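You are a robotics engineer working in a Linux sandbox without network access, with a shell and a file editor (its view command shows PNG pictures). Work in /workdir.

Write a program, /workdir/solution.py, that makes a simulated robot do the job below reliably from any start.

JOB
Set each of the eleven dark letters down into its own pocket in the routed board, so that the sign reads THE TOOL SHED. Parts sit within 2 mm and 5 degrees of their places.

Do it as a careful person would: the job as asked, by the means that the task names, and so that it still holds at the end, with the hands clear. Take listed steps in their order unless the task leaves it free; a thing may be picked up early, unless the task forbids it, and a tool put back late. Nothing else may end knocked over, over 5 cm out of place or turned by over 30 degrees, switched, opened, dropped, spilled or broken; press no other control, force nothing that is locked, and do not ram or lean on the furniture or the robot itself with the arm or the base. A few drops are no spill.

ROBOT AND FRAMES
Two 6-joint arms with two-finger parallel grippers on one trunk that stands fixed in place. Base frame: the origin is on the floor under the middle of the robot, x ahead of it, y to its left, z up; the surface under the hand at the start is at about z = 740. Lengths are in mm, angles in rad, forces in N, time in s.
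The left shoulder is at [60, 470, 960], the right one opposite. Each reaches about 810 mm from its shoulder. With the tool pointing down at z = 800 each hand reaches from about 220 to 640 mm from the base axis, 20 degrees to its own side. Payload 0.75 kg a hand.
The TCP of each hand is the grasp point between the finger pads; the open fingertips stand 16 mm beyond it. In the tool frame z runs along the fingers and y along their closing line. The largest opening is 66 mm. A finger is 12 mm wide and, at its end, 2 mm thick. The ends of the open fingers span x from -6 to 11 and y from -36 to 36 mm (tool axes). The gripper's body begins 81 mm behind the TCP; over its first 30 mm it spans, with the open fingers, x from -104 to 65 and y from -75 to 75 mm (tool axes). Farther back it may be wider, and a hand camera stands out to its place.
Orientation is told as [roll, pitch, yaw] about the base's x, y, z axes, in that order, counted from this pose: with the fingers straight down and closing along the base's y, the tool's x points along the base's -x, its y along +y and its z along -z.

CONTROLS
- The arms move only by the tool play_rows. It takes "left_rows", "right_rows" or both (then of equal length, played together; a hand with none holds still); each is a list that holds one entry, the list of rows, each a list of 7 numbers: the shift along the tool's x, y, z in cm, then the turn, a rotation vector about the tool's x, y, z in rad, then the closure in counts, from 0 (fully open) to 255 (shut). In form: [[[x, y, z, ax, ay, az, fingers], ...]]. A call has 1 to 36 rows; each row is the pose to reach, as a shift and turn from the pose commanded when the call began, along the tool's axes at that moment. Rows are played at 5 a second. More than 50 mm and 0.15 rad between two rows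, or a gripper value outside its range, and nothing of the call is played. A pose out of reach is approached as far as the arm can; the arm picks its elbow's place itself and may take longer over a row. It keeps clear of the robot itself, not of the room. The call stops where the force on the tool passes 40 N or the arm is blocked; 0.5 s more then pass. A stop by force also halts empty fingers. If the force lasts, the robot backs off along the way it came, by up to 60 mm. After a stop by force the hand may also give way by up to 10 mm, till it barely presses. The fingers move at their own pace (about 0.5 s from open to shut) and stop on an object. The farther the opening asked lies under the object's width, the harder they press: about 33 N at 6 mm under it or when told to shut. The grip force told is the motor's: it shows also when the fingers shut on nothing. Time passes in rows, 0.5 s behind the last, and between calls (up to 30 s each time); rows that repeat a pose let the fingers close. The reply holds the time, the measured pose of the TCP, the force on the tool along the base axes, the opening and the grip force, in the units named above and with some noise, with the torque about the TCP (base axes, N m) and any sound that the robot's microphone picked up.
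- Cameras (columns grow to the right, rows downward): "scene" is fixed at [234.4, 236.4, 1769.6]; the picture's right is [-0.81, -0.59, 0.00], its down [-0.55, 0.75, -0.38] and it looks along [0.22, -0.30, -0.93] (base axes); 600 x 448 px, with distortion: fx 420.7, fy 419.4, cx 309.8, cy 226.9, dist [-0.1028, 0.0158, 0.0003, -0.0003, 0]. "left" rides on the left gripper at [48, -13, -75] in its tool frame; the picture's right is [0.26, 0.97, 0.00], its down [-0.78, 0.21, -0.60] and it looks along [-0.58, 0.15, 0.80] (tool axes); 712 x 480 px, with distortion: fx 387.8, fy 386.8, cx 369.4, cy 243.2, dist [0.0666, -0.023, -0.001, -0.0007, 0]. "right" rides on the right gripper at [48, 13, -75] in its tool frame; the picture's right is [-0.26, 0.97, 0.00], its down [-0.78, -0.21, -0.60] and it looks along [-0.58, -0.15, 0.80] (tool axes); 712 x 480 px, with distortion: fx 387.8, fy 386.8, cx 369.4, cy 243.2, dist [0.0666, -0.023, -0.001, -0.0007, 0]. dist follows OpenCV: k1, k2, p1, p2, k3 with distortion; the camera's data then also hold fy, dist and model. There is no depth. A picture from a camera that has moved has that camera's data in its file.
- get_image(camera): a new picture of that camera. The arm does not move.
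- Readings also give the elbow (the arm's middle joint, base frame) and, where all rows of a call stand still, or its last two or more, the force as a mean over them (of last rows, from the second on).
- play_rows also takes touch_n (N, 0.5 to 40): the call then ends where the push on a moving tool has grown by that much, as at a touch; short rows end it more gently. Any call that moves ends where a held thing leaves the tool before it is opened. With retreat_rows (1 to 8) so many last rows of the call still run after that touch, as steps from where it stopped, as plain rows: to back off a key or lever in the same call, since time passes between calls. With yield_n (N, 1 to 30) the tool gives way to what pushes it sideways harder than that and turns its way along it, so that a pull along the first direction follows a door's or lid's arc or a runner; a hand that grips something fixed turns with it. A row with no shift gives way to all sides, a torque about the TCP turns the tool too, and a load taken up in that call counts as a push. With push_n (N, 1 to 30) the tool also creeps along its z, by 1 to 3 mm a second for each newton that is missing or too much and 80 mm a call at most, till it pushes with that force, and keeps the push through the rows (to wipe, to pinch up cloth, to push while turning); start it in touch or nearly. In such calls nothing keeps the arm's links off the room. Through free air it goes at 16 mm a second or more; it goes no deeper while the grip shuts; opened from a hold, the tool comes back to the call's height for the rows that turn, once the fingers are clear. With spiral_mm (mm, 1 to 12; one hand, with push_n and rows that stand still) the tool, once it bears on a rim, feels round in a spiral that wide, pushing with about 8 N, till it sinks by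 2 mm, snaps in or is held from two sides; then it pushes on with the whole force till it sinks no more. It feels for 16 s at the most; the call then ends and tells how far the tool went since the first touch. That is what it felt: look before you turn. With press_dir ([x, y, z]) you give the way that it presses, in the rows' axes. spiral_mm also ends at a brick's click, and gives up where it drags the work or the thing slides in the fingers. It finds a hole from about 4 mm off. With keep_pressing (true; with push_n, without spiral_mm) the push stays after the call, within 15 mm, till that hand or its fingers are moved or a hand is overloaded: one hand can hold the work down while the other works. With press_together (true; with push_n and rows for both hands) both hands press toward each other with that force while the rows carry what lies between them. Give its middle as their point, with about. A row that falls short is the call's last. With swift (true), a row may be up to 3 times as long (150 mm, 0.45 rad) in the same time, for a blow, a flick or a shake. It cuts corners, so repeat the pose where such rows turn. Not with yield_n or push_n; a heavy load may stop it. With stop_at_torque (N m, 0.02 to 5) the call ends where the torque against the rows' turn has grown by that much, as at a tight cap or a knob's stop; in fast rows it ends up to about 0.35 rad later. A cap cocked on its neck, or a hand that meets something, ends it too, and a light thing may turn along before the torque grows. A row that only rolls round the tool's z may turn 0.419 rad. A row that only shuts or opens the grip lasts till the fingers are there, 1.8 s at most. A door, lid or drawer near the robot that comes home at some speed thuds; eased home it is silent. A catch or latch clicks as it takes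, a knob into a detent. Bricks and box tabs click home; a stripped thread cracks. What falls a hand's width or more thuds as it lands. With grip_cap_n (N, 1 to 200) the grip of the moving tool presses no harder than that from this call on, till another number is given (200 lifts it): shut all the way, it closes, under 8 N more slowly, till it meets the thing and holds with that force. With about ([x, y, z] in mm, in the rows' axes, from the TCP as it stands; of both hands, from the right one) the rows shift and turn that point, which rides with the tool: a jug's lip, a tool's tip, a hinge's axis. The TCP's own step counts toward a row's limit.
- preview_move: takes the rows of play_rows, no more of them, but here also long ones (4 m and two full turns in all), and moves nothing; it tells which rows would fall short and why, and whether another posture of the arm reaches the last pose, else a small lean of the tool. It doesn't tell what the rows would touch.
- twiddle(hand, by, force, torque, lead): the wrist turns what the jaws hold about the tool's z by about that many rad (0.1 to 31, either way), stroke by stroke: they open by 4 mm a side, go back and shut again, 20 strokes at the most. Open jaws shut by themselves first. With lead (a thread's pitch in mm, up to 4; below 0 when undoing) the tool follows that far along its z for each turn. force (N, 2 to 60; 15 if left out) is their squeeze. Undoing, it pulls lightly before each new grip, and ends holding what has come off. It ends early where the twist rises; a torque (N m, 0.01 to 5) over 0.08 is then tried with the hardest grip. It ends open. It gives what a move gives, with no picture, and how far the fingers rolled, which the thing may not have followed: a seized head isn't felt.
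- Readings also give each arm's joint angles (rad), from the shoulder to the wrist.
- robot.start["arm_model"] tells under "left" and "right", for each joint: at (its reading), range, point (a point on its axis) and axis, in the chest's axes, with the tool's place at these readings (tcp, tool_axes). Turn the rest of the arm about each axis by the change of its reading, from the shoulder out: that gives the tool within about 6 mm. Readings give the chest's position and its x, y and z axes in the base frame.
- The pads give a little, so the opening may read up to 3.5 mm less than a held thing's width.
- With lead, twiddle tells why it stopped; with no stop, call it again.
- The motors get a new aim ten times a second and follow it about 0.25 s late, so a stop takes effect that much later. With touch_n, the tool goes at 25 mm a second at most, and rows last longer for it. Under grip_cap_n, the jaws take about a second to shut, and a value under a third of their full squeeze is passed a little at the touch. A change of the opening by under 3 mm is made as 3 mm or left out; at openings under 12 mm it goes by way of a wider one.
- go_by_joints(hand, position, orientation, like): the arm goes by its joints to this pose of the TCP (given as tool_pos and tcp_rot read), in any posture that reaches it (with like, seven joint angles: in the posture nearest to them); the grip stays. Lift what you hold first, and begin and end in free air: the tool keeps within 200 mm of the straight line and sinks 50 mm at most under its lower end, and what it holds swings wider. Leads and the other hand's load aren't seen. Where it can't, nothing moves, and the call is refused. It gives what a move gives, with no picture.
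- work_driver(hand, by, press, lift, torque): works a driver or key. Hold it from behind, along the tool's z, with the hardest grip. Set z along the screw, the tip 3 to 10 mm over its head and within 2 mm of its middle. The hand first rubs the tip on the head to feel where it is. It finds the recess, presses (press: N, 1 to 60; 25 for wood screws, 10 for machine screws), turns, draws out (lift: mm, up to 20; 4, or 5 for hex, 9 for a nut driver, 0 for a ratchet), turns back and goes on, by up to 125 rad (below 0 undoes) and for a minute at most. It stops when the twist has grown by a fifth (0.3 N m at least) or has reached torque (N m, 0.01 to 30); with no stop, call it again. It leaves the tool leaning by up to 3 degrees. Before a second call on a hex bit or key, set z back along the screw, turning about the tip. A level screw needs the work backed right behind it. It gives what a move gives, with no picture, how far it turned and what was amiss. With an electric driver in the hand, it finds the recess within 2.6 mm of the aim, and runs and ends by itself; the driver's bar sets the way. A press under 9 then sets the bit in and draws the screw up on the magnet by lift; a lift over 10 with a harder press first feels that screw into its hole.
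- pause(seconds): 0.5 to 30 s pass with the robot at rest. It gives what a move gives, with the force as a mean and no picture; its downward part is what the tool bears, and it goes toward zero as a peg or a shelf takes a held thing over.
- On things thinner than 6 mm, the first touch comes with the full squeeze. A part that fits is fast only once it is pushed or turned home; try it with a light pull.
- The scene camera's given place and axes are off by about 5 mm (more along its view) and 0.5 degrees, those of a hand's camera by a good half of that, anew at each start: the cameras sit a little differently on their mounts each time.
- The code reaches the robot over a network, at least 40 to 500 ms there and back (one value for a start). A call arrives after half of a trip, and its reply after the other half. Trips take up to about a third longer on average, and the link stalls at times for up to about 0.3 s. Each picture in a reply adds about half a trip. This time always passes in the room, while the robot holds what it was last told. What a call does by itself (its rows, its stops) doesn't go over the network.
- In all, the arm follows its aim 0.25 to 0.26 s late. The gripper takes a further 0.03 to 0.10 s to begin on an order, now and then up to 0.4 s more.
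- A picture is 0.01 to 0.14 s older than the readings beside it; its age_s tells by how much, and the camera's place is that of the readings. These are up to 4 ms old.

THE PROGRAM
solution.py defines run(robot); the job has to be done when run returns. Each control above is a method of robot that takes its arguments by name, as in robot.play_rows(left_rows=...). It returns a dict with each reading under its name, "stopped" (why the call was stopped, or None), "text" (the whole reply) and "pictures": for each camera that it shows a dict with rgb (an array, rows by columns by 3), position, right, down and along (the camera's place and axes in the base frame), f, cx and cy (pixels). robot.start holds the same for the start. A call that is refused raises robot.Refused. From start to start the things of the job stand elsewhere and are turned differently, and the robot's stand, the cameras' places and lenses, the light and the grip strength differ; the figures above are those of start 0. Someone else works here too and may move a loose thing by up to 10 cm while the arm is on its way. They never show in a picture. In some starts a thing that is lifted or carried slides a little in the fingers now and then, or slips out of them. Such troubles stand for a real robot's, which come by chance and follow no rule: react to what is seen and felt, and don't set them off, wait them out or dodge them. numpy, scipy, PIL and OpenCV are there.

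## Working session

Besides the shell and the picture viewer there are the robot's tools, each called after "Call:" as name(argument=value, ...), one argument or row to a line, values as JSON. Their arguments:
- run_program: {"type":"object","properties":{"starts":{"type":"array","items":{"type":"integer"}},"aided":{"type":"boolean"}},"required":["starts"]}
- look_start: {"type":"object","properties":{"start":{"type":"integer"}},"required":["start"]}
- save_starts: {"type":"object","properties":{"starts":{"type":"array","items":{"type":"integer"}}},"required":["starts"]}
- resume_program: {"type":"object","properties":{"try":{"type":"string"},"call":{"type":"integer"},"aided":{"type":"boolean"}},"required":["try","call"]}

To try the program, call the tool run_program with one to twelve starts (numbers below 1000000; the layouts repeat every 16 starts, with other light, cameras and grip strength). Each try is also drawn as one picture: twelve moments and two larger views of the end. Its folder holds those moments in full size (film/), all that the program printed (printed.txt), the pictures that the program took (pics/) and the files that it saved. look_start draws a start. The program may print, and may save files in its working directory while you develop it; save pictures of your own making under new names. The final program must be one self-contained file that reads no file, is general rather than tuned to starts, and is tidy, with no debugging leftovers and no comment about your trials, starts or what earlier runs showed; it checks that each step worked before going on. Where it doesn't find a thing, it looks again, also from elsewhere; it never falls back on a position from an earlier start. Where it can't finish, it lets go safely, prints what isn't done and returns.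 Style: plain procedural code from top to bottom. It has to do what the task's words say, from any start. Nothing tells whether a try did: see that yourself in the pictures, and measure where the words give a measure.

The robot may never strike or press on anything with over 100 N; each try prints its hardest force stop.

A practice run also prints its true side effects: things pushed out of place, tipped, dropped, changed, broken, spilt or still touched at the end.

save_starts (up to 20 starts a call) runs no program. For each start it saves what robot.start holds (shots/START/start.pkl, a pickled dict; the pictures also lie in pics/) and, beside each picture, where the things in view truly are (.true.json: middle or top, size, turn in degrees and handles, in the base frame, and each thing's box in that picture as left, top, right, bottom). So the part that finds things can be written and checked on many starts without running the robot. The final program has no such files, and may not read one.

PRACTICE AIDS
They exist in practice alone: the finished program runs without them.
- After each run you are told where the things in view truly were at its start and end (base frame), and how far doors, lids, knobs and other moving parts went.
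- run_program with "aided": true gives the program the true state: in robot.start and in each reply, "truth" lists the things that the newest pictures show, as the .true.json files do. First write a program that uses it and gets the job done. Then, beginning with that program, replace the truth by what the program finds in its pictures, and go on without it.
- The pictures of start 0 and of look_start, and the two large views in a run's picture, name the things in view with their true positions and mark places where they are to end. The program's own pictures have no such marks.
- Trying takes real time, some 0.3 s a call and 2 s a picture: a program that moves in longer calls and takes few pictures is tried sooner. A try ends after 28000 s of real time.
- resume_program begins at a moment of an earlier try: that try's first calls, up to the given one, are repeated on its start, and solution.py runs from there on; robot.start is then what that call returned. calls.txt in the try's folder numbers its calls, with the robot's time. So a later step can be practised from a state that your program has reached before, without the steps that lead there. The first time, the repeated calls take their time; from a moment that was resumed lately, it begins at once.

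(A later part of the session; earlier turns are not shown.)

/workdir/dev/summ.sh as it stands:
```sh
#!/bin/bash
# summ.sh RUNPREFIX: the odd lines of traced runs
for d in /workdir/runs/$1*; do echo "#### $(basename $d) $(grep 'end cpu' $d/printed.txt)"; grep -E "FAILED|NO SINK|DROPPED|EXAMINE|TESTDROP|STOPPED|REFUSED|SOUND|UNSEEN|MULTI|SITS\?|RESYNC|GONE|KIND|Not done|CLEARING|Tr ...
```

```bash
cd /workdir && cat src/h_plan.py src/i_travel.py
```

```text
# ---------------------------------------------------------------- planning grips

# Where a letter has two faces opposite each other: the closing line, its middle, and the width there.
GRIPS = {
    "T": [("y", (0, 0), 46), ("x", (0, -5), 9)],
    "H": [("x", (0, 0), 32), ("y", (-11.5, 0), 46), ("y", (11.5, 0), 46)],
    "E": [("y", (-2, 0), 46), ("x", (0, 18.5), 32), ("x", (0, -18.5), 32)],
    "L": [("y", (-11.5, 0), 46), ("x", (-11.5, 5), 9)],
    "S": [("y", (0, 0), 46)],
    "O": [("x", (0, 0), 32), ("y", (0, 0), 46)],
    "D": [("x", (0, 0), 32), ("y", (-5, 0), 46)],
}
# Poorer ones, for a letter that has fallen on its edge.
SPARE_GRIPS = {"T": [("x", (0, 18.5), 32)], "L": [("x", (0, -18.5), 32), ("y", (6, -18.5), 9)],
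               "S": [("x", (0, 15), 32), ("x", (0, -15), 32)]}
GRIP_HEIGHT = 11.0      # of the fingertips over a letter's underside
LEANS = np.radians(np.arange(-40, 57, 4))   # about the closing line; below zero the camera is on top
CARRY_Z = 808.0         # the fingertips travel at least this high
CARD_SIZE = (420.0, 193.0, 265.0)
BAY = (-590.0, 495.0)   # the hands stay between these y, or high over the things beyond the upper one
STAND = (178.0, 930.0)  # the robot's own stand reaches to this x and z


def box_points(low, high, spacing):
    """Points all over the faces of a box."""
    axes = [np.linspace(a, b, 2 + int((b - a) / spacing)) for a, b in zip(low, high)]
    grid = np.stack(np.meshgrid(*axes), -1).reshape(-1, 3)
    return grid[((grid == low) | (grid == high)).any(1)]


# The gripper's rail, its motor and the camera.
BODY_POINTS = np.vstack([box_points((-42, -76, -150), (40, 76, -81), 22), box_points((-104, -33, -150), (-42, 33, -81), 22),
                         box_points((40, -28, -100), (66, 28, -80), 14), box_points((40, -26, -80), (58, 26, -67), 14)])
FINGER_POINTS = points_along(FINGER_HULLS[0][[0, 0, 1, 2]], FINGER_HULLS[0][[3, 4, 6, 5]], 5, -2.5)[0]


def grips_of(kind, faces, leans, skews, height):
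    """The ways to hold a letter, each with the tool's pose in the letter's frame and the width there.

    A skew is a roll and a twist of the closing line against the faces, in degrees.
    """
    grips = []
    for (line, middle, width), yaw, lean, (roll, twist) in itertools.product(faces, (0, 180), leans, skews):
        yaw += 90 if line == "x" else 0
        R = about_z(np.radians(yaw + twist)) @ turn((np.radians(roll), 0, 0)) @ about_y(-lean) @ FINGERS_DOWN
        tip = np.array([*middle, height - THICK / 2 - abs(roll) * width / 130])
        grips.append({"tool": frame(tip - R @ TIP, R), "width": width, "name": (kind, middle, yaw),
                      "cost": 2 * np.arcsin(np.sin(lean + 0.15)) ** 2 + np.hypot(*middle) / 20 + 0.3 * (abs(roll) + abs(twist))
                      + 2 * (width < 10)})
    return grips


def face_grips(kind):
    """The ways to hold a letter by its two faces, on any of its strokes and from any side."""
    starts, ends = sides_of(OUTLINES[kind][:1])
    strokes = (starts + ends) / 2 + 4.5 * unit(ends - starts)[:, ::-1] * (-1, 1)
    grips = []
    for (x, y), way, roll in itertools.product(strokes, np.radians(np.arange(0, 360, 15)), (-1, 1)):
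        R = about_z(way) @ turn((roll * np.pi / 2, 0, 0))
        grips.append({"tool": frame((x, y, 0) - R @ (TIP - (0, 0, 4)), R), "width": THICK, "name": (kind, (x, y), roll),
                      "cost": 2 + np.hypot(x, y) / 20})
    return grips


SKEWS = list(itertools.product((0, -9, 9), (0, -10, 10)))
SQUARE_GRIPS = {kind: grips_of(kind, faces, LEANS, [(0, 0)], GRIP_HEIGHT) for kind, faces in GRIPS.items()}
SKEW_GRIPS = {kind: grips_of(kind, faces, LEANS, SKEWS, GRIP_HEIGHT) for kind, faces in GRIPS.items()}
ALL_ROUND_GRIPS = {kind: grips_of(kind, faces + SPARE_GRIPS.get(kind, []), np.radians(np.arange(0, 360, 5)),
                                  [(0, 0), (0, -10), (0, 10)], THICK / 2) + face_grips(kind)
                   for kind, faces in GRIPS.items()}


def but(letters, letter):
    return [other for other in letters if other is not letter]


def loose_letters(world, kinds):
    return [letter for letter in world["letters"] if letter["kind"] in kinds and letter["pocket"] is None]


def filled_pockets(world):
    return [letter["pocket"] for letter in world["letters"] if letter["pocket"] is not None]


def open_pockets(world):
    return [pocket for pocket in range(len(POCKETS)) if pocket not in filled_pockets(world)]


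def distance_outside(outside):
    """From how far points lie outside each face of a solid, how far they are from it."""
    return np.linalg.norm(np.maximum(outside, 0), axis=1) + np.minimum(outside.max(1), 0)


def distance_to_box(points, pose, half):
    return distance_outside(np.abs(carry(inverse(pose), points)) - half)


def distance_to_card(world, points):
    """The card leans back from its front foot, which is the x axis of its frame."""
    x, y, z = carry(inverse(world["card"]), points).T
    slope = np.arctan2(CARD_SIZE[2], 0.68 * CARD_SIZE[1])
    return distance_outside(np.stack([np.abs(x) - CARD_SIZE[0] / 2, z * np.cos(slope) - y * np.sin(slope),
                                      z - CARD_SIZE[2]], 1))


def clearance(world, points, spared):
    """How far points keep from the table, the board, the card and the letters, but for the spared one."""
    under_board = raised(world["board"], -THICK)
    nearest = min(points[:, 2].min() - TABLE_Z, distance_to_card(world, points).min() - 6,
                  distance_to_box(points, under_board, (190, 90, THICK)).min(),
                  distance_to_box(points, under_board, (206, 106, 8)).min())
    for letter in world["letters"]:
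        if letter is not spared and np.linalg.norm(points - letter["pose"][:3, 3], axis=1).min() < nearest + 30:
            nearest = min(nearest, distance_to_box(points, letter["pose"], (16, 23, THICK / 2)).min())
    return nearest


def body_clearance(world, tool, spared):
    body = carry(tool, BODY_POINTS)
    beyond = np.maximum(BAY[1] - body[:, 1], body[:, 2] - TABLE_Z - 45)
    from_stand = (body[:, ::2] - STAND).max(1)
    return min(clearance(world, body, spared), beyond.min(), from_stand.min(), body[:, 1].min() - BAY[0])


def finger_clearance(world, tool, gap, spared):
    return clearance(world, carry(tool, np.vstack([on_finger(FINGER_POINTS, sign, gap) for sign in (-1, 1)])), spared)


def pose_cost(world, arm, tool, gap, spared):
    """How awkward it is to come down to a pose with the fingers so far open; infinite where it can't be done."""
    if arm["out"] * tool[1, 3] < -200 or tool[2, 2] > -0.45:
        return np.inf
    margin = min(reach_margin(arm, tool), reach_margin(arm, raised(tool, 45)))
    if margin < 0.03:
        return np.inf
    body_room = body_clearance(world, tool, spared)
    if body_room < 6:
        return np.inf
    finger_room = finger_clearance(world, tool, gap, spared)
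    return 0.15 / margin + 15 / body_room + 1 / finger_room if finger_room > 0.3 else np.inf


def opening_for(world, letter, pose, grip):
    """The widest opening at which the fingers fit beside a letter."""
    for spare in (20, 13):
        if finger_clearance(world, pose @ grip["tool"], grip["width"] + spare, letter) > 2.5:
            return grip["width"] + spare
    return grip["width"] + 7


def pick_cost(world, arm, letter, pose, grip):
    cost = pose_cost(world, arm, pose @ grip["tool"], grip["width"] + 7, letter)
    if np.isfinite(cost):
        cost += (20 + grip["width"] - opening_for(world, letter, pose, grip)) / 10
    return cost


def grip_cost(world, arm, grip):
    return grip["cost"] + 1.5 * world["failures"].count((arm["side"], grip["name"]))


def seat_of(world, pocket):
    """The pose of a letter that sits in a pocket."""
    _, x, y = POCKETS[pocket]
    return world["board"] @ frame((x, y, THICK / 2 - POCKET_DEPTH))


def seatings(world, arms, letter, pocket):
    """The moves that end with a letter in a pocket, the cheapest first."""
    moves = []
    for same in symmetries(letter["kind"])[:2 if letter["kind"] in HALF_TURN_ALIKE else 1]:
        seat = seat_of(world, pocket) @ same
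        for arm in arms:
            for grip in SQUARE_GRIPS[letter["kind"]]:
                cost = pose_cost(world, arm, seat @ grip["tool"], grip["width"] + 6, letter) + grip_cost(world, arm, grip)
                if np.isfinite(cost):
                    moves.append({"letter": letter, "arm": arm, "grip": grip, "goal": seat, "pocket": pocket, "cost": cost})
    return sorted(moves, key=lambda move: move["cost"])


def pickings(world, arms, letter, grips):
    """The moves that begin with picking a letter up where it lies, the cheapest first."""
    moves = [{"letter": letter, "arm": arm, "grip": grip, "pocket": None,
              "cost": pick_cost(world, arm, letter, letter["pose"], grip) + grip_cost(world, arm, grip)}
             for arm in arms for grip in grips[letter["kind"]]]
    return sorted((move for move in moves if np.isfinite(move["cost"])), key=lambda move: move["cost"])


def cheapest(world, moves, pose, limit):
    """The best of some moves whose other end is at a pose on the table; None if none is under the limit."""
    best = None
    for move in moves:
        if move["cost"] + 0.5 > limit:
            break
        cost = move["cost"] + pick_cost(world, move["arm"], move["letter"], pose, move["grip"])
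        if cost < limit:
            best, limit = dict(move, cost=cost), cost
    return best


def free_rests(world, letter, attitudes):
    """Poses on free places of the table, where a letter can be put down for a new grip."""
    places = [(x, -160) for x in (0, -70, 70, -140, 140)] + [(x, y) for x in (-270, 270) for y in (-130, -30)]
    others = [other["pose"][:2, 3] for other in but(world["letters"], letter)]
    places = [place for place in carry(world["board"], at_height(places, -THICK))
              if all(np.linalg.norm(place[:2] - other) > 75 for other in others)]
    return [raised(frame(place, about_z(yaw) @ R), -(MODELS[letter["kind"]]["corners"] @ R[2]).min())
            for place in places for R in attitudes for yaw in np.radians(np.arange(0, 360, 30))]


def next_move(world, arms, letters, pocket):
    """The move that takes one of some letters into a pocket, or to a place from which it can go there."""
    best, limit = None, 40.0
    endings = [seatings(world, arms, letter, pocket) for letter in letters]
    for letter, ending in zip(letters, endings):
        move = cheapest(world, ending, letter["pose"], limit)
        if move:
            best, limit = move, move["cost"]
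    for letter, ending in zip(letters, endings):
        if ending and limit > ending[0]["cost"] + 5:
            beginning = pickings(world, arms, letter, SKEW_GRIPS)
            for rest in free_rests(world, letter, [np.eye(3)]) if beginning else []:
                second = cheapest(world, ending, rest, limit - 1 - beginning[0]["cost"])
                first = second and cheapest(world, beginning, rest, limit - 1 - second["cost"])
                if first:
                    best, limit = dict(first, goal=rest), first["cost"] + second["cost"] + 1
    return best


def laying_move(world, arms, letter):
    """A move that takes a letter to a free place of the table, or None.

    It is laid face up; where that can't be done at once, it is stood on its edge, or else put down as it lies.
    """
    beginning = pickings(world, arms, letter, ALL_ROUND_GRIPS)
    choices = [[same[:3, :3] for same in symmetries(letter["kind"])]]
    if tilt_of(letter["pose"]) > 2:
        choices.append([about_y(-np.pi / 2), turn((np.pi / 2, 0, 0))])
    for attitudes in choices + [[letter["pose"][:3, :3]]]:
        best, limit = None, 40.0
        for rest in free_rests(world, letter, attitudes):
            move = cheapest(world, beginning, rest, limit)
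            if move and np.linalg.norm(rest[:2, 3] - letter["pose"][:2, 3]) > 50:
                best, limit = dict(move, goal=rest), move["cost"]
        if best:
            return best
    return None


def plan_move(world, arms, pocket):
    """The next move toward filling a pocket, or None.

    Fallen letters come first. Where no good grip fits, a neighbour is taken away, or a poorer grip moves the letter.
    """
    kind = POCKETS[pocket][0]
    for letter in loose_letters(world, OUTLINES):
        if not lies_on_table(letter["pose"]):
            move = next_move(world, arms, [letter], pocket) if letter["kind"] == kind else None
            move = move or laying_move(world, arms, letter)
            if move:
                return move
    move = next_move(world, arms, loose_letters(world, kind), pocket)
    for letter, other in itertools.product(loose_letters(world, kind), loose_letters(world, OUTLINES)):
        if not move and 0 < np.linalg.norm(other["pose"][:3, 3] - letter["pose"][:3, 3]) < 160:
            if next_move(dict(world, letters=but(world["letters"], other)), arms, [letter], pocket):
                move = laying_move(world, arms, other)
    for letter in loose_letters(world, kind):
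        if not move and seatings(world, arms, letter, pocket):
            move = laying_move(world, arms, letter)
    return move


# ---------------------------------------------------------------- getting about

def room_for(world, arm, q):
    """How far the hand, with anything in it, keeps from the things on the table."""
    tool = true_tool(arm["side"], q, arm["errors"])
    load = carry(tool, box_points((-30, -36, 0), (30, 36, 36), 36))
    return min(body_clearance(world, tool, arm["held"]), clearance(world, load, arm["held"]))


def swing_path(world, arm, start, goal):
    """Joint angles from one posture to another, drawn up and in on the way as far as needed."""
    def path(lift, fold, count):
        part = np.linspace(0, 1, count + 1)[1:, None]
        return start + (goal - start) * part + np.sin(np.pi * part) * (0, -lift, fold, 0, 0, 0)

    wanted = min(30, room_for(world, arm, start) - 2, room_for(world, arm, goal) - 2)
    best = None
    for lift, fold in ((0, 0), (0.1, 0.08), (0.2, 0.3), (0.3, 0.3), (0.45, 0.7), (0.7, 0.9)):
        room = min(room_for(world, arm, q) for q in path(lift, fold, 14))
        if best is None or room > best[0]:
            best = (room, lift, fold)
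        if room >= wanted:
            break
    poses = [tool_of(arm["side"], q) for q in [start, *path(*best[1:], 14)]]
    steps = np.array([step_between(a, b) for a, b in zip(poses, poses[1:])])
    rows = 14 * max(np.linalg.norm(steps[:, :3], axis=1).max() / 36, np.linalg.norm(steps[:, 3:], axis=1).max() / 0.13)
    return list(path(*best[1:], 1 + int(rows)))


def aloft(tool):
    return raised(tool, max(0.0, CARRY_Z - carry(tool, TIP)[2]))


def travel(robot, world, arm, goal):
    """Goes straight up, across, and straight down to a goal; tells whether nothing stopped the arm."""
    if arm["astray"] or np.abs(arm["bias"]).max() > 0.015:
        go_straight(robot, arm, aloft(tool_now(arm)), 10)
        with contextlib.suppress(robot.Refused):
            go_by_joints(robot, arm, arm["q"] - sag(arm["q"]))
    now = tool_now(arm)
    if np.linalg.norm(step_between(now, goal) * (1, 1, 0, 50, 50, 50)) < 12 and goal[2, 3] > now[2, 3]:
        path = straight_path(arm, now, raised(now, goal[2, 3] - now[2, 3]), 8) + [joints_for(arm, goal)]
    else:
        path = straight_path(arm, now, aloft(now), 15)
        path += swing_path(world, arm, path[-1], joints_for(arm, aloft(goal)))
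        path += straight_path(arm, aloft(goal), goal, 12)
    return not follow(robot, arm, path + path[-1:])


def hand_pose(x, y, z, yaw, lean):
    """A pose of the tool with its yaw and its lean about the closing line in degrees."""
    return frame((x, y, z), about_z(np.radians(yaw)) @ about_y(-np.radians(lean)) @ FINGERS_DOWN)


def park_pose(arm):
    return hand_pose(290, arm["out"] * 330, 1010, 0, 0)


def park(robot, world, arm):
    if np.linalg.norm(step_between(tool_now(arm), park_pose(arm))[:3]) > 40:
        travel(robot, world, arm, park_pose(arm))


def make_way(robot, world, arms, arm):
    """Parks the other arm."""
    for other in arms:
        if other is not arm:
            park(robot, world, other)


# ---------------------------------------------------------------- calibrating against the board

def board_mask(world, view, arm):
    """The pixels in which neither the fingers nor a loose letter hide the board."""
    covered = np.zeros_like(view["free"])
    for letter in loose_letters(world, OUTLINES):
        pose = tool_now(arm) @ letter["hold"] if letter is arm["held"] else letter["pose"]
        if letter is arm["held"] or pose[2, 3] > TABLE_Z + THICK:
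            covered |= grown(silhouette(view, letter["kind"], pose), int(2 + 1.5 * pixels_per_mm(view, pose[:3, 3])))
    return view["free"] & (1 - covered)


def sign_edges(world, view):
    """The board's edges, with the top of each seated letter for its pocket, where a view shows them against bare wood.

    The view is given in the board's frame.
    """
    parts, covered = [BOARD_EDGES], np.zeros_like(view["free"])
    for pocket in filled_pockets(world):
        kind, x, y = POCKETS[pocket]
        points, ways, _ = points_along(*sides_of(OUTLINES[kind]), 3.5, 1.2)
        parts.append((at_height(points + (x, y), THICK - POCKET_DEPTH), at_height(ways, 0)))
        covered |= silhouette(view, kind, frame((x, y, THICK / 2 - POCKET_DEPTH)))
    points, ways = (np.vstack(part) for part in zip(*parts))
    pixels, normals, _ = edge_geometry(view, points, ways, 0)
    shown = within(1 - grown(covered, 4), pixels + 7 * normals * (points[:, 2:] > 0))
    return points[shown], ways[shown]


def sight_board(world, view, doubt):
    """Puts a view in its true place by the board in it, which may be so many mm from where it is expected.

    Returns how many edge points bear that out, 0 if the board wasn't found.
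    """
    board = world["board"]
    if doubt > 5:
        board = search_board(view, board, doubt, np.radians(np.arange(-8, 9, 2)))[0]
    edges = sign_edges(world, dict(view, pose=inverse(board) @ view["pose"]))
    board, share, count = fit_board(view, board, edges, springs(10, 3) if doubt > 5 else springs(2, 0.7))
    if share < 0.6 or count < (80 if doubt > 5 else 40):
        return 0
    view["pose"] = world["board"] @ inverse(board) @ view["pose"]
    return count


def learn_from(arm, view, count):
    learn_errors(arm, arm["q"], view["pose"] @ inverse(arm["mount"]), 0.25 * max(1, 500 / count))


def look_over_board(robot, world, arm):
    """A view that is placed by the board in it, and how far the arm is off its calibration there."""
    view = look(robot, arm)
    of_board = dict(view, free=board_mask(world, view, arm))
    count = sight_board(world, of_board, 0) or sight_board(world, of_board, 16)
    if not count:
        return view, None
    learn_from(arm, of_board, count)
    view["pose"] = of_board["pose"]
    return view, view["pose"] @ inverse(tool_now(arm) @ arm["mount"])


def calibrate(robot, world, arm):
    """Finds the camera's place on the hand and the arm's errors; tells whether that worked."""
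    out, (x, y) = arm["out"], world["board"][:2, 3]
    for shift in (0, -25, 25):
        travel(robot, world, arm, hand_pose(x - 55 + shift, y + out * 70, 820, 0, -10))
        views, gaps = [], []
        for gap in (32, FULL_GAP):
            set_gap(robot, arm, gap)
            views.append(look(robot, arm))
            gaps.append(arm["gap"])
        arm["mount"], share = fit_mount(views, gaps, arm["mount"])
        if share > 0.6:
            break
    else:
        return False
    for ahead, aside, z, yaw, lean in ((-55, 70, 830, 0, -10), (-20, 40, 855, 85, -28), (-70, 110, 880, 20, -22),
                                       (-90, 150, 920, -45, -5), (-50, 70, 845, -55, 22), (-10, 150, 870, -100, 10),
                                       (30, 90, 860, -150, -28)):
        tool = hand_pose(x + ahead, y + out * aside, z, out * yaw, lean)
        if reach_margin(arm, tool) > 0 and travel(robot, world, arm, tool):
            view = look(robot, arm)
            count = sight_board(world, view, 70 if len(arm["sightings"]) < 3 else 16)
            if count:
                learn_from(arm, view, count)
    return len(arm["sightings"]) >= 4


def anchor(world, arms):
    """Shifts the board and the card to where the two arms find them, which is truer than the first sight."""
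    back = frame(np.mean([arm["errors"][6:9] for arm in arms], 0) * (-1, -1, 0))
    world["board"], world["card"] = back @ world["board"], back @ world["card"]
    for arm in arms:
        arm["errors"][6:9] += back[:3, 3]
        arm["sightings"] = [(q, back @ seen, sigma) for q, seen, sigma in arm["sightings"]]
```

```bash
cd /workdir && cat src/j_find.py
```

```text
# ---------------------------------------------------------------- finding the board and the card

def locate_board(view, cell):
    everywhere = np.radians(np.arange(0, 360, 3))
    board = search_board(view, flat(480, 0, TABLE_Z + THICK, 0), 260, everywhere, cell)[0]
    return search_board(view, board, 10, np.radians(np.arange(-3, 3.1, 0.5)))


def locate_card(board, view):
    """The card's foot is a long step from table to white behind the board, which may run on where that is hidden.

    Returns the card's frame and a score.
    """
    u, v = np.meshgrid(np.arange(-450, 451, 3.0), np.arange(96, 340, 3.0))
    best, card = -1.0, None
    for angle in np.radians(np.arange(-20, 21)):
        pose = raised(board, -THICK) @ flat(0, 0, 0, angle)
        pixels = project(view, carry(pose, np.stack([u, v, 0 * u], -1)))
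        blue, seen = np.log(sample(view["rgb"][..., 2], pixels) + 5), within(view["free"], pixels)
        step = np.where(seen[4:] & seen[:-4], np.clip(blue[4:] - blue[:-4], 0, 0.7) / 0.7, 0.35)
        _, score, _, (i, j) = cv2.minMaxLoc(cv2.blur(step, (int(CARD_SIZE[0] / 3) | 1, 3), borderType=cv2.BORDER_CONSTANT))
        if score > best:
            best, card = score, pose @ frame((u[0, i], v[j + 2, 0], 0))
    return card, best


def arm_shadow(view, side, q):
    """The pixels that an arm covers."""
    mask, tool = np.zeros_like(view["free"]), tool_of(side, q)
    bones = [SHOULDERS[side], elbow_of(side, q), *carry(tool, [(0, 0, -HAND), (0, 0, -100), (0, 0, 0)])]
    for point, radius in zip(np.linspace(bones[:-1], bones[1:], 8).reshape(-1, 3),
                             np.linspace((45, 50, 60, 90), (50, 45, 90, 35), 8).ravel()):
        cv2.circle(mask, project(view, point).astype(int).tolist(), int(radius * pixels_per_mm(view, point)), 1, -1)
    return mask


def out_of_sight(view, arm):
    """Postures of an arm, first those in which it hides least of the table's middle from a view."""
    middle = project(view, box_points((390, -300, TABLE_Z), (750, 300, TABLE_Z), 20))
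    places = [(x, arm["out"] * y) for x, y in ((290, 330), (250, 470), (420, 470), (190, 210), (330, 670), (150, 720))]
    postures = [joints_for(arm, hand_pose(x, y, 1010, 0, 0)) for x, y in places if y > BAY[0]]
    return sorted(postures, key=lambda q: within(arm_shadow(view, arm["side"], q), middle).sum() // 25)


def overviews(robot, arms):
    """Views from the scene camera, with the arms now here and now there, and then from the hands."""
    picture = robot.start["pictures"]["scene"]
    view = make_view(picture, camera_pose(picture))
    for postures in zip(*[out_of_sight(view, arm)[:3] for arm in arms]):
        for arm, q in zip(arms, postures):
            follow(robot, arm, [q, q])
        view = make_view(robot.get_image(camera="scene")["pictures"]["scene"], view["pose"])
        for arm in arms:
            view["free"] &= 1 - arm_shadow(view, arm["side"], arm["q"])
        yield view
    for (x, yaw, lean), arm in itertools.product(((350, -10, 25), (420, -25, 15), (300, 0, 32)), arms):
        follow(robot, arm, [joints_for(arm, hand_pose(x, arm["out"] * 130, 1010, arm["out"] * yaw, lean))] * 2)
        yield look(robot, arm)


def find_board_and_card(robot, world, arms):
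    """Takes the board from the first view that shows it, and the card from the best; tells whether both were found."""
    best = 0.55
    for number, view in enumerate(overviews(robot, arms)):
        board, score = locate_board(view, 4)
        if score < 0.5 or (number > 2 and fit_board(view, board, BOARD_EDGES, springs(10, 3))[1] < 0.6):
            continue
        world.setdefault("board", board)
        card, score = locate_card(board, view)
        if score > best:
            world["card"], best = world["board"] @ inverse(board) @ card, score
        if best > 0.93 - 0.02 * number:
            break
    return "card" in world


# ---------------------------------------------------------------- finding the letters

SPOTS = at_height(np.stack(np.meshgrid(np.arange(240, 861, 25), np.arange(-540, 511, 25)), -1).reshape(-1, 2), TABLE_Z + 9)


def over_board(world, points, margin):
    return (np.abs(carry(inverse(world["board"]), points)[..., :2]) < np.array([190, 90]) + margin).all(-1)


def paint_on_board(world, view, mask, loops, z):
    pixels = [project(view, carry(world["board"], at_height(np.array(loop), z))) for loop in loops]
    if min(part.min() for part in pixels) > -5000:
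        cv2.fillPoly(mask, [np.rint(np.clip(part, -5000, 5000)).astype(np.int32) for part in pixels], 1)


def letter_map(world, arm, view):
    """How letter-like each pixel is; 0 where the fingers or the board's dark fittings are."""
    ground = at_height(SPOTS[:, :2], TABLE_Z)
    ground = ground[~over_board(world, ground, 30) & (distance_to_card(world, ground) > 20)]
    pixels = project(view, np.vstack([ground + (x, y, 0) for x in (-8, 0, 8) for y in (-8, 0, 8)]))
    x, y = np.rint(pixels[within(view["free"], pixels)]).astype(int).T
    if len(x) > 150 or (arm["table_hue"] is None and len(x)):
        arm["table_hue"] = np.median(hues(view)[y, x], 0)
    fittings = np.zeros_like(view["free"])
    for loop, z in [(loop, 0) for loop in DIAMONDS] + [(loop, z) for loop in BRACKETS for z in (-THICK, -10)]:
        paint_on_board(world, view, fittings, [loop], z)
    if arm["table_hue"] is None:
        return np.zeros(fittings.shape, np.float32)
    return letter_likeness(view, arm["table_hue"]) * (1 - fittings)


def dark_spots(world, view, likeness):
    """The middles of letter-sized patches that look like a letter, the clearest first."""
    x, y = np.meshgrid(np.arange(200, 900, 3.0), np.arange(-570, 550, 3.0))
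    points = np.stack([x, y, np.full(x.shape, TABLE_Z + THICK / 2)], -1)
    points[over_board(world, points, 0), 2] += THICK
    pixels = project(view, points)
    near = np.linalg.norm(points - view["pose"][:3, 3], axis=-1) < 480
    clear = distance_to_card(world, points.reshape(-1, 3)).reshape(x.shape) > 3
    plan = np.clip(sample(likeness, pixels), 0, 1) * (within(view["free"], pixels) & near & clear)
    too_large = cv2.morphologyEx((plan > 0.3).astype(np.uint8), cv2.MORPH_OPEN, np.ones((23, 23), np.uint8))
    patches = cv2.GaussianBlur(plan * (1 - grown(too_large, 4)), (0, 0), 4)
    peaks = (patches >= cv2.dilate(patches, np.ones((15, 15), np.uint8))) & (patches > 0.2)
    return points[peaks][np.argsort(-patches[peaks])][:12]


def forget(world, letter):
    world["letters"] = but(world["letters"], letter)
    world["lost_at"].append(letter["pose"][:3, 3])


def lies_on_table(pose):
    return tilt_of(pose) < 0.05 and pose[2, 3] < TABLE_Z + THICK / 2 + 2


def recheck(world, view, likeness, letter):
    """Brings what is known of a letter up to date with a view; forgets a letter that has gone."""
    pose = letter["pose"]
    likeness = likeness * (1 - grown(silhouettes(view, but(world["letters"], letter)), 1))
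    view = without(view, likeness == 0)
    if within(view["free"], project(view, carry(pose, MODELS[letter["kind"]]["points"]))).mean() < 0.7:
        return
    fit = judge_letter(view, likeness, letter["kind"], pose, RESTING)
    if fit["scale"] < 0.9:
        return
    if fit["fill"] < 0 or (fit["score"] < 0.6 and fit["scale"] > 0.8 * letter["scale"]):
        forget(world, letter)
    elif fit["scale"] > 0.8 * letter["scale"]:
        if fit["scale"] > 1.25 * letter["scale"] and lies_on_table(pose):
            other = identify(view, likeness, pose[:3, 3], 10)
            if other and other["score"] > fit["score"] + 0.03:
                fit = other
        letter.update(kind=fit["kind"], pose=fit["pose"], scale=max(fit["scale"], letter["scale"]))


def unexplained(world, view, likeness):
    return likeness * (1 - grown(silhouettes(view, world["letters"]), 3))


def observe(world, arm, view):
    """Updates the known letters from a view. Returns the dark spots that it couldn't explain."""
    likeness, puzzles = letter_map(world, arm, view), []
    for letter in but(loose_letters(world, OUTLINES), arm["held"]):
        recheck(world, view, likeness, letter)
    for spot in dark_spots(world, view, unexplained(world, view, likeness)):
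        if any(np.linalg.norm(letter["pose"][:2, 3] - spot[:2]) < 22 for letter in loose_letters(world, OUTLINES)):
            continue
        fit = None if over_board(world, spot, 0) else identify(view, unexplained(world, view, likeness), spot, 18)
        doubtful = any(np.linalg.norm(place[:2] - spot[:2]) < 30 for place in world["lost_at"])
        if fit and fit["score"] > (1.0 if doubtful else 0.75) and fit["seen"] > 0.75 and fit["scale"] > 0.95:
            world["letters"].append({"kind": fit["kind"], "pose": fit["pose"], "scale": fit["scale"], "pocket": None})
        else:
            puzzles.append(spot)
    return puzzles


def plan_viewpoints(robot, world, arm):
    """Lists poses from which the arm can look over the table, each with how well it shows each spot."""
    view = look(robot, arm)
    free = finger_mask(view, arm["mount"], FULL_GAP, 12)
    around = SPOTS[:, None] + np.array([(24, 0, 0), (-24, 0, 0), (0, 24, 0), (0, -24, 0), (0, 0, 9)])
    for x, y, z, yaw, lean in itertools.product(range(300, 661, 60), range(-60, 421, 60), (880, 945),
                                                (30, 0, -40, -80), (-28, -12, 10)):
        tool = hand_pose(x, arm["out"] * y, z, arm["out"] * yaw, lean)
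        if reach_margin(arm, tool) > 0.12 and room_for(world, arm, joints_for(arm, tool)) > 35:
            view["pose"] = tool @ arm["mount"]
            rays = SPOTS - view["pose"][:3, 3]
            scale = view["focal"][0] / np.maximum(rays @ view["pose"][:3, 2], 20)
            quality = np.clip((scale - 0.9) / 0.7, 0, 1) * np.clip((-unit(rays)[:, 2] - 0.5) / 0.25, 0, 1)
            arm["viewpoints"].append((tool, quality * within(free, project(view, around)).all(1)))


def viewpoints(arms):
    return [(arm, tool, quality) for arm in arms for tool, quality in arm["viewpoints"]]


def effort(arm, tool):
    return 900 + np.linalg.norm(tool[:3, 3] - tool_now(arm)[:3, 3])


def visit(robot, world, arms, arm, tool):
    make_way(robot, world, arms, arm)
    arm["closure"] = 0
    travel(robot, world, arm, tool)


def nearness(point, spread):
    return np.exp(-0.5 * (np.linalg.norm(SPOTS[:, :2] - point[:2], axis=1) / spread) ** 2)


def shortfall(world, kind):
    return sum(pocket[0] == kind for pocket in POCKETS) - sum(letter["kind"] == kind for letter in world["letters"])


def missing_kinds(world):
    return [kind for kind in OUTLINES if shortfall(world, kind) > 0]


def seat_share(world, view, letter):
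    """How much of a letter's top a view shows where it is when down in its pocket; None if too little is in sight."""
    kind, seat = letter["kind"], letter["pose"]
    scale = pixels_per_mm(view, seat[:3, 3])
    neighbours = silhouettes(view, but(world["letters"], letter)) & (1 - silhouette(view, kind, seat))
    _, share, count = fit_letter([without(view, grown(neighbours, 1))], kind, seat, in_pixels(view, seat, (1, 0.6, 0.5)),
                                 springs((0.3, 0.3, 0.15), (0.15, 0.15, 0.6)), 8)
    return share if scale > 1.2 and count > 0.6 * np.sum(MODELS[kind]["points"][:, 2] > 8) else None


def examine(robot, world, arms, spot, kinds):
    """Looks at a dark spot from three sides for a letter of some kinds, however it may have fallen."""
    near, sights = nearness(spot, 50).argmax(), []
    options = [(arm, tool, quality[near], unit((tool @ arm["mount"])[:3, 3] - spot))
               for arm, tool, quality in viewpoints(arms) if quality[near] > 0.15]
    for _ in range(5):
        if not options or len(sights) == 3:
            break
        arm, tool, _, way = max(options, key=lambda option: option[2] / effort(*option[:2]))
        options = [option for option in options if option[3] @ way < 0.94]
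        visit(robot, world, arms, arm, tool)
        view = look_over_board(robot, world, arm)[0]
        likeness = unexplained(world, view, letter_map(world, arm, view))
        sights += [(view, likeness, other) for other in dark_spots(world, view, likeness)
                   if np.linalg.norm(other[:2] - spot[:2]) < 35][:1]
    if len(sights) < 2:
        return
    for pocket in open_pockets(world):
        letter = {"kind": POCKETS[pocket][0], "pose": seat_of(world, pocket), "scale": 2.0, "pocket": pocket}
        if letter["kind"] in kinds and np.linalg.norm(letter["pose"][:2, 3] - spot[:2]) < 35:
            if min(seat_share(world, view, letter) or 0 for view, _, _ in sights) > 0.55:
                world["letters"].append(letter)
                return
    fits = [(*identify_fallen(sights, kind, spot[2] - THICK / 2), kind) for kind in kinds]
    score, pose, kind = max(fits, key=lambda fit: fit[0])
    if score > 0.65:
        pose = face_up(kind, pose)
        if lies_on_table(pose):
            pose = flat(*pose[:2, 3], TABLE_Z + THICK / 2, yaw_of(pose))
        world["letters"].append({"kind": kind, "pose": pose, "scale": 2.0, "pocket": None})


def search(robot, world, arms, looks):
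    """Looks over the table, first where letters were lost, till none is missing."""
    interest = 0.03 * (1 - 0.9 * over_board(world, SPOTS, 0)) + sum(nearness(place, 70) for place in world["lost_at"])
    interest = interest * (distance_to_card(world, SPOTS) > 15)
    options, keenest = viewpoints(arms), interest.max()
    puzzled, examined = np.zeros(len(SPOTS)), np.zeros(len(SPOTS))
    for _ in range(looks):
        if not missing_kinds(world):
            break
        gains = [quality @ interest / effort(arm, tool) for arm, tool, quality in options]
        arm, tool, quality = options.pop(int(np.argmax(gains)))
        visit(robot, world, arms, arm, tool)
        interest = interest * (1 - 0.9 * quality)
        for spot in observe(world, arm, look(robot, arm)):
            near = nearness(spot, 30)
            if 0 < len(missing_kinds(world)) < 4 and puzzled[near.argmax()] > 0.5 + 2 * examined[near.argmax()]:
                examine(robot, world, arms, spot, missing_kinds(world))
                examined = examined + near
            interest = interest + 8 * keenest * nearness(spot, 18) * 0.3 ** puzzled
            puzzled = puzzled + near
        for letter in loose_letters(world, OUTLINES):
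            near = nearness(letter["pose"][:3, 3], 30)
            if shortfall(world, letter["kind"]) < 0 < len(missing_kinds(world)) < 4 and examined[near.argmax()] < 0.5:
                forget(world, letter)
                examine(robot, world, arms, letter["pose"][:3, 3], missing_kinds(world) + [letter["kind"]])
                examined = examined + near
    world["lost_at"] = []
```

```bash
cd /workdir && cat src/k_handle.py
```

```text
# ---------------------------------------------------------------- holding a letter

STEADY, FRESH, SLIDING = springs(0.3, 0.3), springs(1.5, 1), springs((5, 0.5, 5), (1, 8, 1))


def holding(world, arm):
    """Whether the fingers still have their letter; if not, it counts as lost where the hand is."""
    if arm["held"] and arm["gap"] < 4:
        arm["held"]["pose"] = tool_now(arm)
        forget(world, arm["held"])
        arm["held"] = None
    return arm["held"] is not None


def pinched(tool, pose, grip):
    """A letter's pose in the tool's frame, once the pads have centred and squared it."""
    hold = inverse(tool) @ pose
    asked = hold @ grip["tool"]
    middle = carry(asked, TIP)
    return frame(middle * (1, 0, 1), turn(np.cross(asked[:3, 1], (0, 1, 0)))) @ frame(-middle) @ hold


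def fit_hold(world, arm, view, stiffness):
    """Finds how the held letter sits in the fingers, where it may have slid; tells whether it was seen."""
    letter, from_tool = arm["held"], dict(view, pose=arm["mount"])
    kind, hold = letter["kind"], letter["hold"]
    clutter = silhouettes(view, but(world["letters"], letter))
    for pocket, x, y in POCKETS:
        paint_on_board(world, view, clutter, [np.array(loop) + (x, y) for loop in OUTLINES[pocket]], 0)

    def fit(guess, reaches, stiffness, handicap):
        outside = grown(1 - silhouette(from_tool, kind, guess), 1)
        pose, share, _ = fit_letter([without(from_tool, grown(clutter, 4) & outside)], kind, guess, reaches, stiffness)
        rise = tool_now(arm)[2, :3] @ (pose - hold)[:3, 3]
        return share - handicap - 0.03 * max(0, rise - 1.5), pose

    fits = [fit(hold, (4, 3, 2, 2) if stiffness is STEADY else (7, 5, 3, 2, 2), stiffness, 0),
            fit(hold, (12, 9, 7, 5, 3, 2, 2), SLIDING, 0.06)]
    if max(score for score, _ in fits) < 0.55:
        for x, z, swing in itertools.product((-5, 0, 5), (-4, 1, 6), (-0.4, -0.2, 0, 0.2, 0.4)):
            guess = frame(TIP + (x, 0, z), about_y(swing)) @ frame(-TIP) @ hold
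            fits.append(fit(guess, (12, 9, 6, 4, 3, 2, 2), SLIDING, 0.1))
    score, hold = max(fits, key=lambda fit: fit[0])
    if score > 0.3:
        letter["hold"] = hold
    letter["pose"] = tool_now(arm) @ letter["hold"]
    return score > 0.3


def pick_up(robot, world, move):
    """Looks at a letter from close by, grips it and lifts it; tells whether the hand now has it."""
    arm, letter, grip = move["arm"], move["letter"], move["grip"]
    kind, expected = letter["kind"], letter["pose"]
    arm["closure"] = closure_for(opening_for(world, letter, expected, grip))
    if not travel(robot, world, arm, raised(expected @ grip["tool"], 28)):
        return False
    view = look(robot, arm)
    observe(world, arm, view)
    for letter in loose_letters(world, kind):
        if (np.array(misfit(kind, letter["pose"], expected)) < (15, 0.25)).all():
            break
    else:
        return False
    view = without(view, silhouettes(view, but(world["letters"], letter)))
    pose, share, _ = fit_letter([view], kind, nearest_alike(kind, letter["pose"], expected), (7, 5, 3, 2, 2),
                                springs((5, 5, 0.8), (0.3, 0.3, 5)) if lies_on_table(expected) else springs(2, 2))
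    if share < 0.35:
        forget(world, letter)
        return False
    letter["pose"], tool = pose, pose @ grip["tool"]
    if body_clearance(world, tool, letter) < 2 or finger_clearance(world, tool, arm["gap"], letter) < -1:
        return False
    if not go_straight(robot, arm, tool, 8):
        settle(robot, arm, tool, np.array([1.5, 1.5, 1.2, 0.03, 0.03, 0.03]), 5)
    if np.linalg.norm(step_between(tool_now(arm), tool)[:3]) < 4:
        opening = arm["gap"]
        set_gap(robot, arm, 0)
        if abs(arm["gap"] - grip["width"]) < 4.5:
            letter["hold"], arm["held"] = pinched(tool_now(arm), pose, grip), letter
            go_straight(robot, arm, aloft(tool), 10)
            return holding(world, arm)
        set_gap(robot, arm, opening)
    go_straight(robot, arm, raised(tool_now(arm), 30), 8)
    return False


def let_go(robot, world, arm, spare):
    """Eases the arm's push, opens by so many mm and draws the fingers up."""
    letter = arm["held"]
    letter["pose"], letter["scale"] = tool_now(arm) @ letter["hold"], 1.0
    play(robot, arm, [arm["q"] - sag(arm["q"]) + arm["bias"]])
    set_gap(robot, arm, arm["gap"] + 1 + spare)
    arm["held"] = None
    go_straight(robot, arm, raised(tool_now(arm), 30), 6)


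def rest_for(world, arm, wish):
    """A free place on the table that the held letter can be taken to, as like a wished one as may be.

    Where the letter sits too crooked for that, it is put down as it hangs from the fingers.
    """
    letter = arm["held"]

    def cost(rest):
        return (pose_cost(world, arm, rest @ inverse(letter["hold"]), arm["gap"] + 10, letter)
                + np.linalg.norm(step_between(rest, wish) / (50, 50, 50, 0.02, 0.02, 0.2)))
    return min(free_rests(world, letter, [wish[:3, :3], FINGERS_DOWN @ letter["hold"][:3, :3]]), key=cost)


def set_down(robot, world, arm, wish):
    """Puts the held letter on a free place of the table."""
    letter = arm["held"]
    for _ in range(3):
        rest = rest_for(world, arm, wish)
        travel(robot, world, arm, raised(rest, 30) @ inverse(letter["hold"]))
        if not holding(world, arm):
            return
        view = look(robot, arm)
        fit_hold(world, arm, view, FRESH)
        observe(world, arm, view)
        if all(np.linalg.norm(other["pose"][:2, 3] - rest[:2, 3]) > 65 for other in but(world["letters"], letter)):
            break
    tool = rest @ inverse(letter["hold"])
    if not go_straight(robot, arm, raised(tool, 2), 7):
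        settle(robot, arm, raised(tool, 2), np.array([5, 5, 1.5, 0.05, 0.05, 0.2]), 2)
        bias = arm["bias"]
        go_straight(robot, arm, raised(tool_now(arm), -4), 2)
        arm["bias"] = bias
    if holding(world, arm):
        let_go(robot, world, arm, 14)
        letter["pose"] = face_up(letter["kind"], moved(rest, step_between(rest, letter["pose"]) * (1, 1, 0, 0, 0, 1)))


# ---------------------------------------------------------------- setting a letter into its pocket

PRESS = 7.0             # the arm is aimed this far under what the letter bears on, which makes about 5 N


def steering(arm, hold):
    """How the shoulder's lift and the wrist's joints turn to shift the held letter and to change its yaw."""
    here = tool_now(arm) @ hold
    slopes = np.array([step_between(here, true_tool(arm["side"], arm["q"] + nudge, arm["errors"]) @ hold)
                       for nudge in np.eye(6) * 1e-4]).T / 1e-4
    joints, ways, steer = [1, 3, 4, 5], [0, 1, 2, 5], np.zeros((6, 6))
    steer[np.ix_(joints, ways)] = np.linalg.inv(slopes[np.ix_(ways, joints)])
    return steer, -slopes[2, 1]


def feel_for_pocket(robot, world, arm, seat, drift):
    """Lowers the held letter onto its pocket and circles it there till it sinks; tells whether it did.

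    The shoulder presses, and the wrist steers, as it has the least friction. The circles shrink, which leaves
    its joints in the middle of their friction.
    """
    hold = arm["held"]["hold"]

    def offset():
        return step_between(seat, drift @ tool_now(arm) @ hold)

    for _ in range(3):
        if go_straight(robot, arm, inverse(drift) @ raised(seat, POCKET_DEPTH + 3) @ inverse(hold), 4):
            return False
        if (np.abs(offset()[:3] - (0, 0, POCKET_DEPTH + 3)) < 2.5).all():
            break
    steer, lever = steering(arm, hold)
    aim, height = arm["q"] - sag(arm["q"]) + arm["bias"], offset()[2]
    for stroke in range(7):
        if height > POCKET_DEPTH + 8 or not holding(world, arm):
            return False
        change, q = steer @ ((0, 0, min(height, POCKET_DEPTH), 0, 0, 0) - offset()), arm["q"]
        aim[3:] += change[3:] * (0.5 if height < 3 else 1)
        aim[1] = (q + change - sag(q) + friction(q) + arm["bias"])[1] + PRESS / lever
        radii = np.linspace(2, 0, 5) if height < 2.2 else np.append(np.linspace(3.5 + 0.5 * stroke, 0.8, 13), 0)
        circles = [radius * np.array([np.cos(k + 2 * stroke), np.sin(k + 2 * stroke), 0, 0, 0, 0.004 * np.sin(1.7 * k)])
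                   for k, radius in enumerate(radii)]
        if play(robot, arm, [aim + steer @ circle * (0, 0, 0, 1, 1, 1) for circle in circles]):
            return False
        before, height = height, offset()[2]
        if height < 0.5 or (before - height < 0.6 and height < (2.2 if stroke < 4 else 3.5)):
            return holding(world, arm)
    return False


def slant_of(camera, letter):
    return np.arccos(unit(camera[:3, 3] - letter["pose"][:3, 3])[2])


def inspect(robot, world, arms, letters):
    """Looks from aslant whether letters are down in their pockets; one that three views deny counts as lost."""
    options, letters, denials = viewpoints(arms), list(letters), []

    def gain(arm, tool, quality):
        shown = sum(quality[nearness(letter["pose"][:3, 3], 50).argmax()]
                    * np.clip(slant_of(tool @ arm["mount"], letter) / 0.15 - 2.4, 0, 1) for letter in letters)
        return shown / effort(arm, tool)

    while letters and options:
        arm, tool, _ = max(options, key=lambda option: gain(*option))
        options = [option for option in options if np.linalg.norm(option[1][:3, 3] - tool[:3, 3]) > 70]
        visit(robot, world, arms, arm, tool)
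        view, drift = look_over_board(robot, world, arm)
        for letter in letters if drift is not None else []:
            share = seat_share(world, view, letter) if slant_of(view["pose"], letter) > 0.33 else None
            if share is not None and share > 0.62:
                letters = but(letters, letter)
            elif share is not None:
                denials.append(letter["pocket"])
            if denials.count(letter["pocket"]) == 3:
                letters = but(letters, letter)
                forget(world, letter)


def set_into_pocket(robot, world, arms, move):
    """Sets the held letter into a pocket and checks it there; else puts it back on the table."""
    arm, seat = move["arm"], move["goal"]
    letter = arm["held"]
    seen = fit_hold(world, arm, look(robot, arm), FRESH)
    for _ in range(3):
        tool = seat @ inverse(letter["hold"])
        if not seen or reach_margin(arm, tool) < 0 or body_clearance(world, tool, letter) < 4:
            break
        travel(robot, world, arm, raised(tool, POCKET_DEPTH + 18))
        if not holding(world, arm):
            return
        view, drift = look_over_board(robot, world, arm)
        seen = fit_hold(world, arm, view, STEADY)
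        if seen and feel_for_pocket(robot, world, arm, seat, np.eye(4) if drift is None else drift):
            let_go(robot, world, arm, 7)
            letter.update(pose=seat, pocket=move["pocket"])
            if (seat_share(world, look_over_board(robot, world, arm)[0], letter) or 0) < 0.55:
                inspect(robot, world, arms, [letter])
            return
        if not holding(world, arm):
            return
    set_down(robot, world, arm, levelled(letter["pose"]))
```

```bash
cd /workdir && dev/summ.sh 024_start46 150 | grep -v "drift\|hold" | tail -n +9; echo; grep -n -B14 -A6 "passed its limit" runs/024_start31/printed.txt | cut -c1-260
```

```text
[130 242s] TESTDROP E (542.7 141.3 839.1 y-100 t1.9) ([554.0, 141.0, 779.0], -118.0, 40) gap 0.0
[130 242s] DROPPED E (545.1 151.0 856.0 y-101 t157.5)
[140 258s] EXAMINE [569 141] ['E3:1.00'] ('E', '(556.6 140.8 778.6 y-118 t40.7)', None, 'TRUE e d[-0.6 0.6 0.4] y-118.0 t40')
[157 294s] obs GONE T(437.8 -285.7 749.0 y-58 t0.1) 
[157 294s] PICK FAILED gap 66.0 grip 0.2
[173 320s] TESTDROP T (541.0 -142.9 829.6 y-74 t4.7) ([540.0, -143.0, 767.0], -73.0, 0) gap 0.0
[173 320s] DROPPED T (542.9 -146.5 847.9 y-73 t152.8)
[183 339s] EXAMINE [ 554 -141] ['T3:0.85'] ('T', '(542.2 -143.4 766.7 y-74 t0.3)', None, 'TRUE t d[-0.2 0.8 0.3] y-73.0 t0')
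[185 354s] obs GONE T(542.2 -143.4 766.7 y-74 t0.3) 
[185 354s] PICK FAILED gap 66.0 grip 0.0
[195 372s] EXAMINE [ 554 -135] ['T3:0.92'] ('T', '(542.2 -143.4 766.8 y-74 t0.3)', None, 'TRUE t d[-0.2 0.8 0.2] y-73.0 t0')
[259 501s] TESTDROP O (407.2 -32.0 834.7 y90 t1.0) ([392.0, -24.0, 761.0], -77.0, 34) gap 0.0
[259 501s] DROPPED O (406.4 -38.2 852.1 y90 t163.0)
[269 517s] EXAMINE [392 -27] ['O3:1.01'] ('O', '(395.0 -23.4 760.2 y-78 t33.7)', None, 'TRUE o d[-1. -0.2 0.8] y-77.0 t34')
[312 607s] TESTDROP L (406.9 -51.4 831.2 y-90 t0.6) ([339.0, -42.0, 756.0], -8.0, 90) gap 0.0
[312 607s] DROPPED L (408.2 -46.5 850.2 y90 t163.3)
[322 630s] EXAMINE [347 -42] ['L3:1.20'] ('L', '(341.8 -40.8 756.0 y101 t89.1)', None, 'TRUE l d[-0.8 -0.7 0. ] y-8.0 t90')
[324 647s] PICK FAILED gap 53.1 grip 0.0
[365 718s] TESTDROP S (414.1 -34.0 829.4 y118 t6.9) ([427.0, -40.0, 767.0], -52.0, 0) gap 0.0
[365 718s] DROPPED S (419.3 -41.4 843.7 y119 t153.7)
[375 737s] EXAMINE [434 -36] ['S3:0.90'] ('S', '(429.7 -38.9 766.9 y128 t0.7)', None, 'TRUE s d[-0.7 -0.6 0.1] y-52.0 t0')
[406 804s] TESTDROP H (524.2 -108.0 821.8 y7 t27.4) ([527.0, -90.0, 779.0], 180.0, 0) gap 0.0
[406 804s] DROPPED H (520.3 -107.0 839.3 y-83 t168.1)
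[413 816s] RESYNC right [ 6.04 1. -13.54 -2.51 7.17 4.05]
[431 847s] EXAMINE [560 -75] [] nothing
[458 908s] == pocket 8 H None 0.0s
[469 924s] TESTDROP E (456.8 -257.7 831.3 y-36 t5.6) ([501.0, -295.0, 749.0], -35.0, 0) gap 0.0
[469 924s] DROPPED E (458.1 -257.0 848.3 y143 t173.6)
[500 990s] BOARD UNSEEN
[502 992s] BOARD UNSEEN
[504 996s] BOARD UNSEEN
[504 996s] EXAMINE [518 549] ['H2:0.08'] nothing
[541 1064s] TESTDROP D (397.1 -226.7 818.5 y-118 t18.1) ([375.0, -269.0, 756.0], 9.0, 90) gap 0.0
[541 1064s] DROPPED D (401.6 -222.1 837.0 y-121 t165.2)
[547 1073s] BOARD UNSEEN
[549 1076s] BOARD UNSEEN
[551 1080s] EXAMINE [ 380 -273] ['H3:1.07', 'D3:1.22'] ('D', '(377.2 -268.2 755.9 y88 t89.9)', None, 'TRUE d d[-0.2 -0.4 0.1] y9.0 t90')
[620 1241s] SITS? O 0.20 slant 35 TRUE o d[-1. -0. 0.] y90.0 t0
[623 1248s] SITS? O 0.29 slant 30 TRUE o d[-1. -0. 0.] y90.0 t0
[623 1248s] inspected, lost 1
[633 1266s] SITS? O 0.25 slant 28 TRUE o d[-1. -0. 0.] y90.0 t0
[633 1266s] EXAMINE [536 -93] ['H3:0.65', 'O3:0.43'] nothing
[643 1295s] SITS? O 0.48 slant 40 TRUE o d[-1. -0. 0.] y90.0 t0
[643 1295s] SITS? O 0.21 slant 28 TRUE o d[-1. -0. 0.] y90.0 t0
[643 1295s] EXAMINE [536 -96] ['H3:0.71', 'O3:0.36'] ('H', '(529.9 -88.7 778.6 y-0 t0.8)', None, 'TRUE h d[-0.9 -0.9 0.4] y180.0 t0')
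[707 1444s] == pocket 5 O None 0.0s
[728 1484s] SITS? T 0.51 slant 36 TRUE t d[-1. -0. 0.] y-90.0 t0
[773 1578s] EXAMINE [533 -96] [] ('O', '(533.0 -98.6 761.0 y-90 t0.0)', 5, 'TRUE o d[-1. -0. 0.] y90.0 t0')

135-[324 674s]   pinch off [-0.6  -0.11 -0.67] [0.04 0.15 0.14]
136-[325 676s]   picked gap 45.0 grip 33.0
137-[326 676s]   hold ['0.88/97', '0.88/97']  [-0.16 -0.13  0.12] [-0.29 -0.03 -0.04] TRUE l d[ 0.6 -0.2  0. ] y-90.0 t0
138-[331 682s] TESTDROP L (405.7 -58.9 833.0 y-90 t1.2) ([418.0, -62.0, 754.0], -179.0, 90) gap 0.0
139-[331 682s]   DROPPED L (406.6 -54.0 851.5 y91 t163.5)
140-[333 688s]   observe right (359.3 -59.8 882.9 y-140 t168.2) 0.0s  puzzles [[410, -69]]
141-[335 691s]   observe right (359.1 -59.7 880.7 y-180 t152.2) 0.1s  puzzles [[410, -69]]
142-[341 701s]   EXAMINE [410 -69] ['L3:1.03'] ('L', '(413.0 -69.8 753.7 y-175 t89.5)', None, 'TRUE l d[-0.2 -0.4  0.3] y-179.0 t90')
143-[341 701s] == pocket 6 L ('L', 'right', '(413.0 -69.8 753.7 y-175 t89.5)', ((-11.5, 0), 180), 46, 'lean 36', 'cost 6.9', 'STAGE (459.8 -278.2 749.0 y90 t0.0)') 0.6s
144-[343 719s]   observe right (414.9 -82.6 805.8 y-86 t126.5) 0.1s  puzzles []
145-[345 723s]   pinch off [-0.86  1.86 -0.13] [ 0.12 -0.11  0.39]
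146-[346 725s]   picked gap 45.0 grip 33.1
147-[348 732s]   hold ['0.12/90', '0.10/85'] MULTI 0.63 [-3.28 -0.86  2.4 ] [  2.86 -28.4   -7.42] TRUE l d[-1.4 -1.5  4. ] y100.0 t1
148-[348 732s]   observe right (461.9 -301.0 789.4 y100 t144.2) 0.1s  puzzles []
149:[349 735s] STOPPED play_rows stopped in row 6 (right hand): the force on the tool passed its limit at 50 N (the readings are from after the stop); the commanded pose is now the measured one
150-[353 740s]   set down L (472.2 -278.5 749.0 y89 t0.0)
151-[353 740s] == pocket 6 L ('L', 'right', '(472.2 -278.5 749.0 y89 t0.0)', ((-11.5, 0), 180), 46, 'lean 4', 'cost 2.3', 'direct') 0.1s
152-[354 742s]   RESYNC right [-0.61  5.91 -2.76  0.45 -1.39  6.3 ]
153-[357 748s]   observe right (471.0 -291.5 794.2 y89 t176.2) 0.3s +L(453.9 -255.2 748.9 y82 t0.3) s3.7 TRUE l d[-1.1  0.   0.1] y81.0 t0; GONE L(472.2 -278.5 749.0 y89 t0.0) puzzles []
154-[357 748s]   PICK FAILED gap 65.9 grip 0.0
155-[357 748s] == pocket 6 L ('L', 'right', '(453.9 -255.2 748.9 y82 t0.3)', ((-11.5, 0), 0), 46, 'lean 8', 'cost 3.7', 'direct') 0.1s
```

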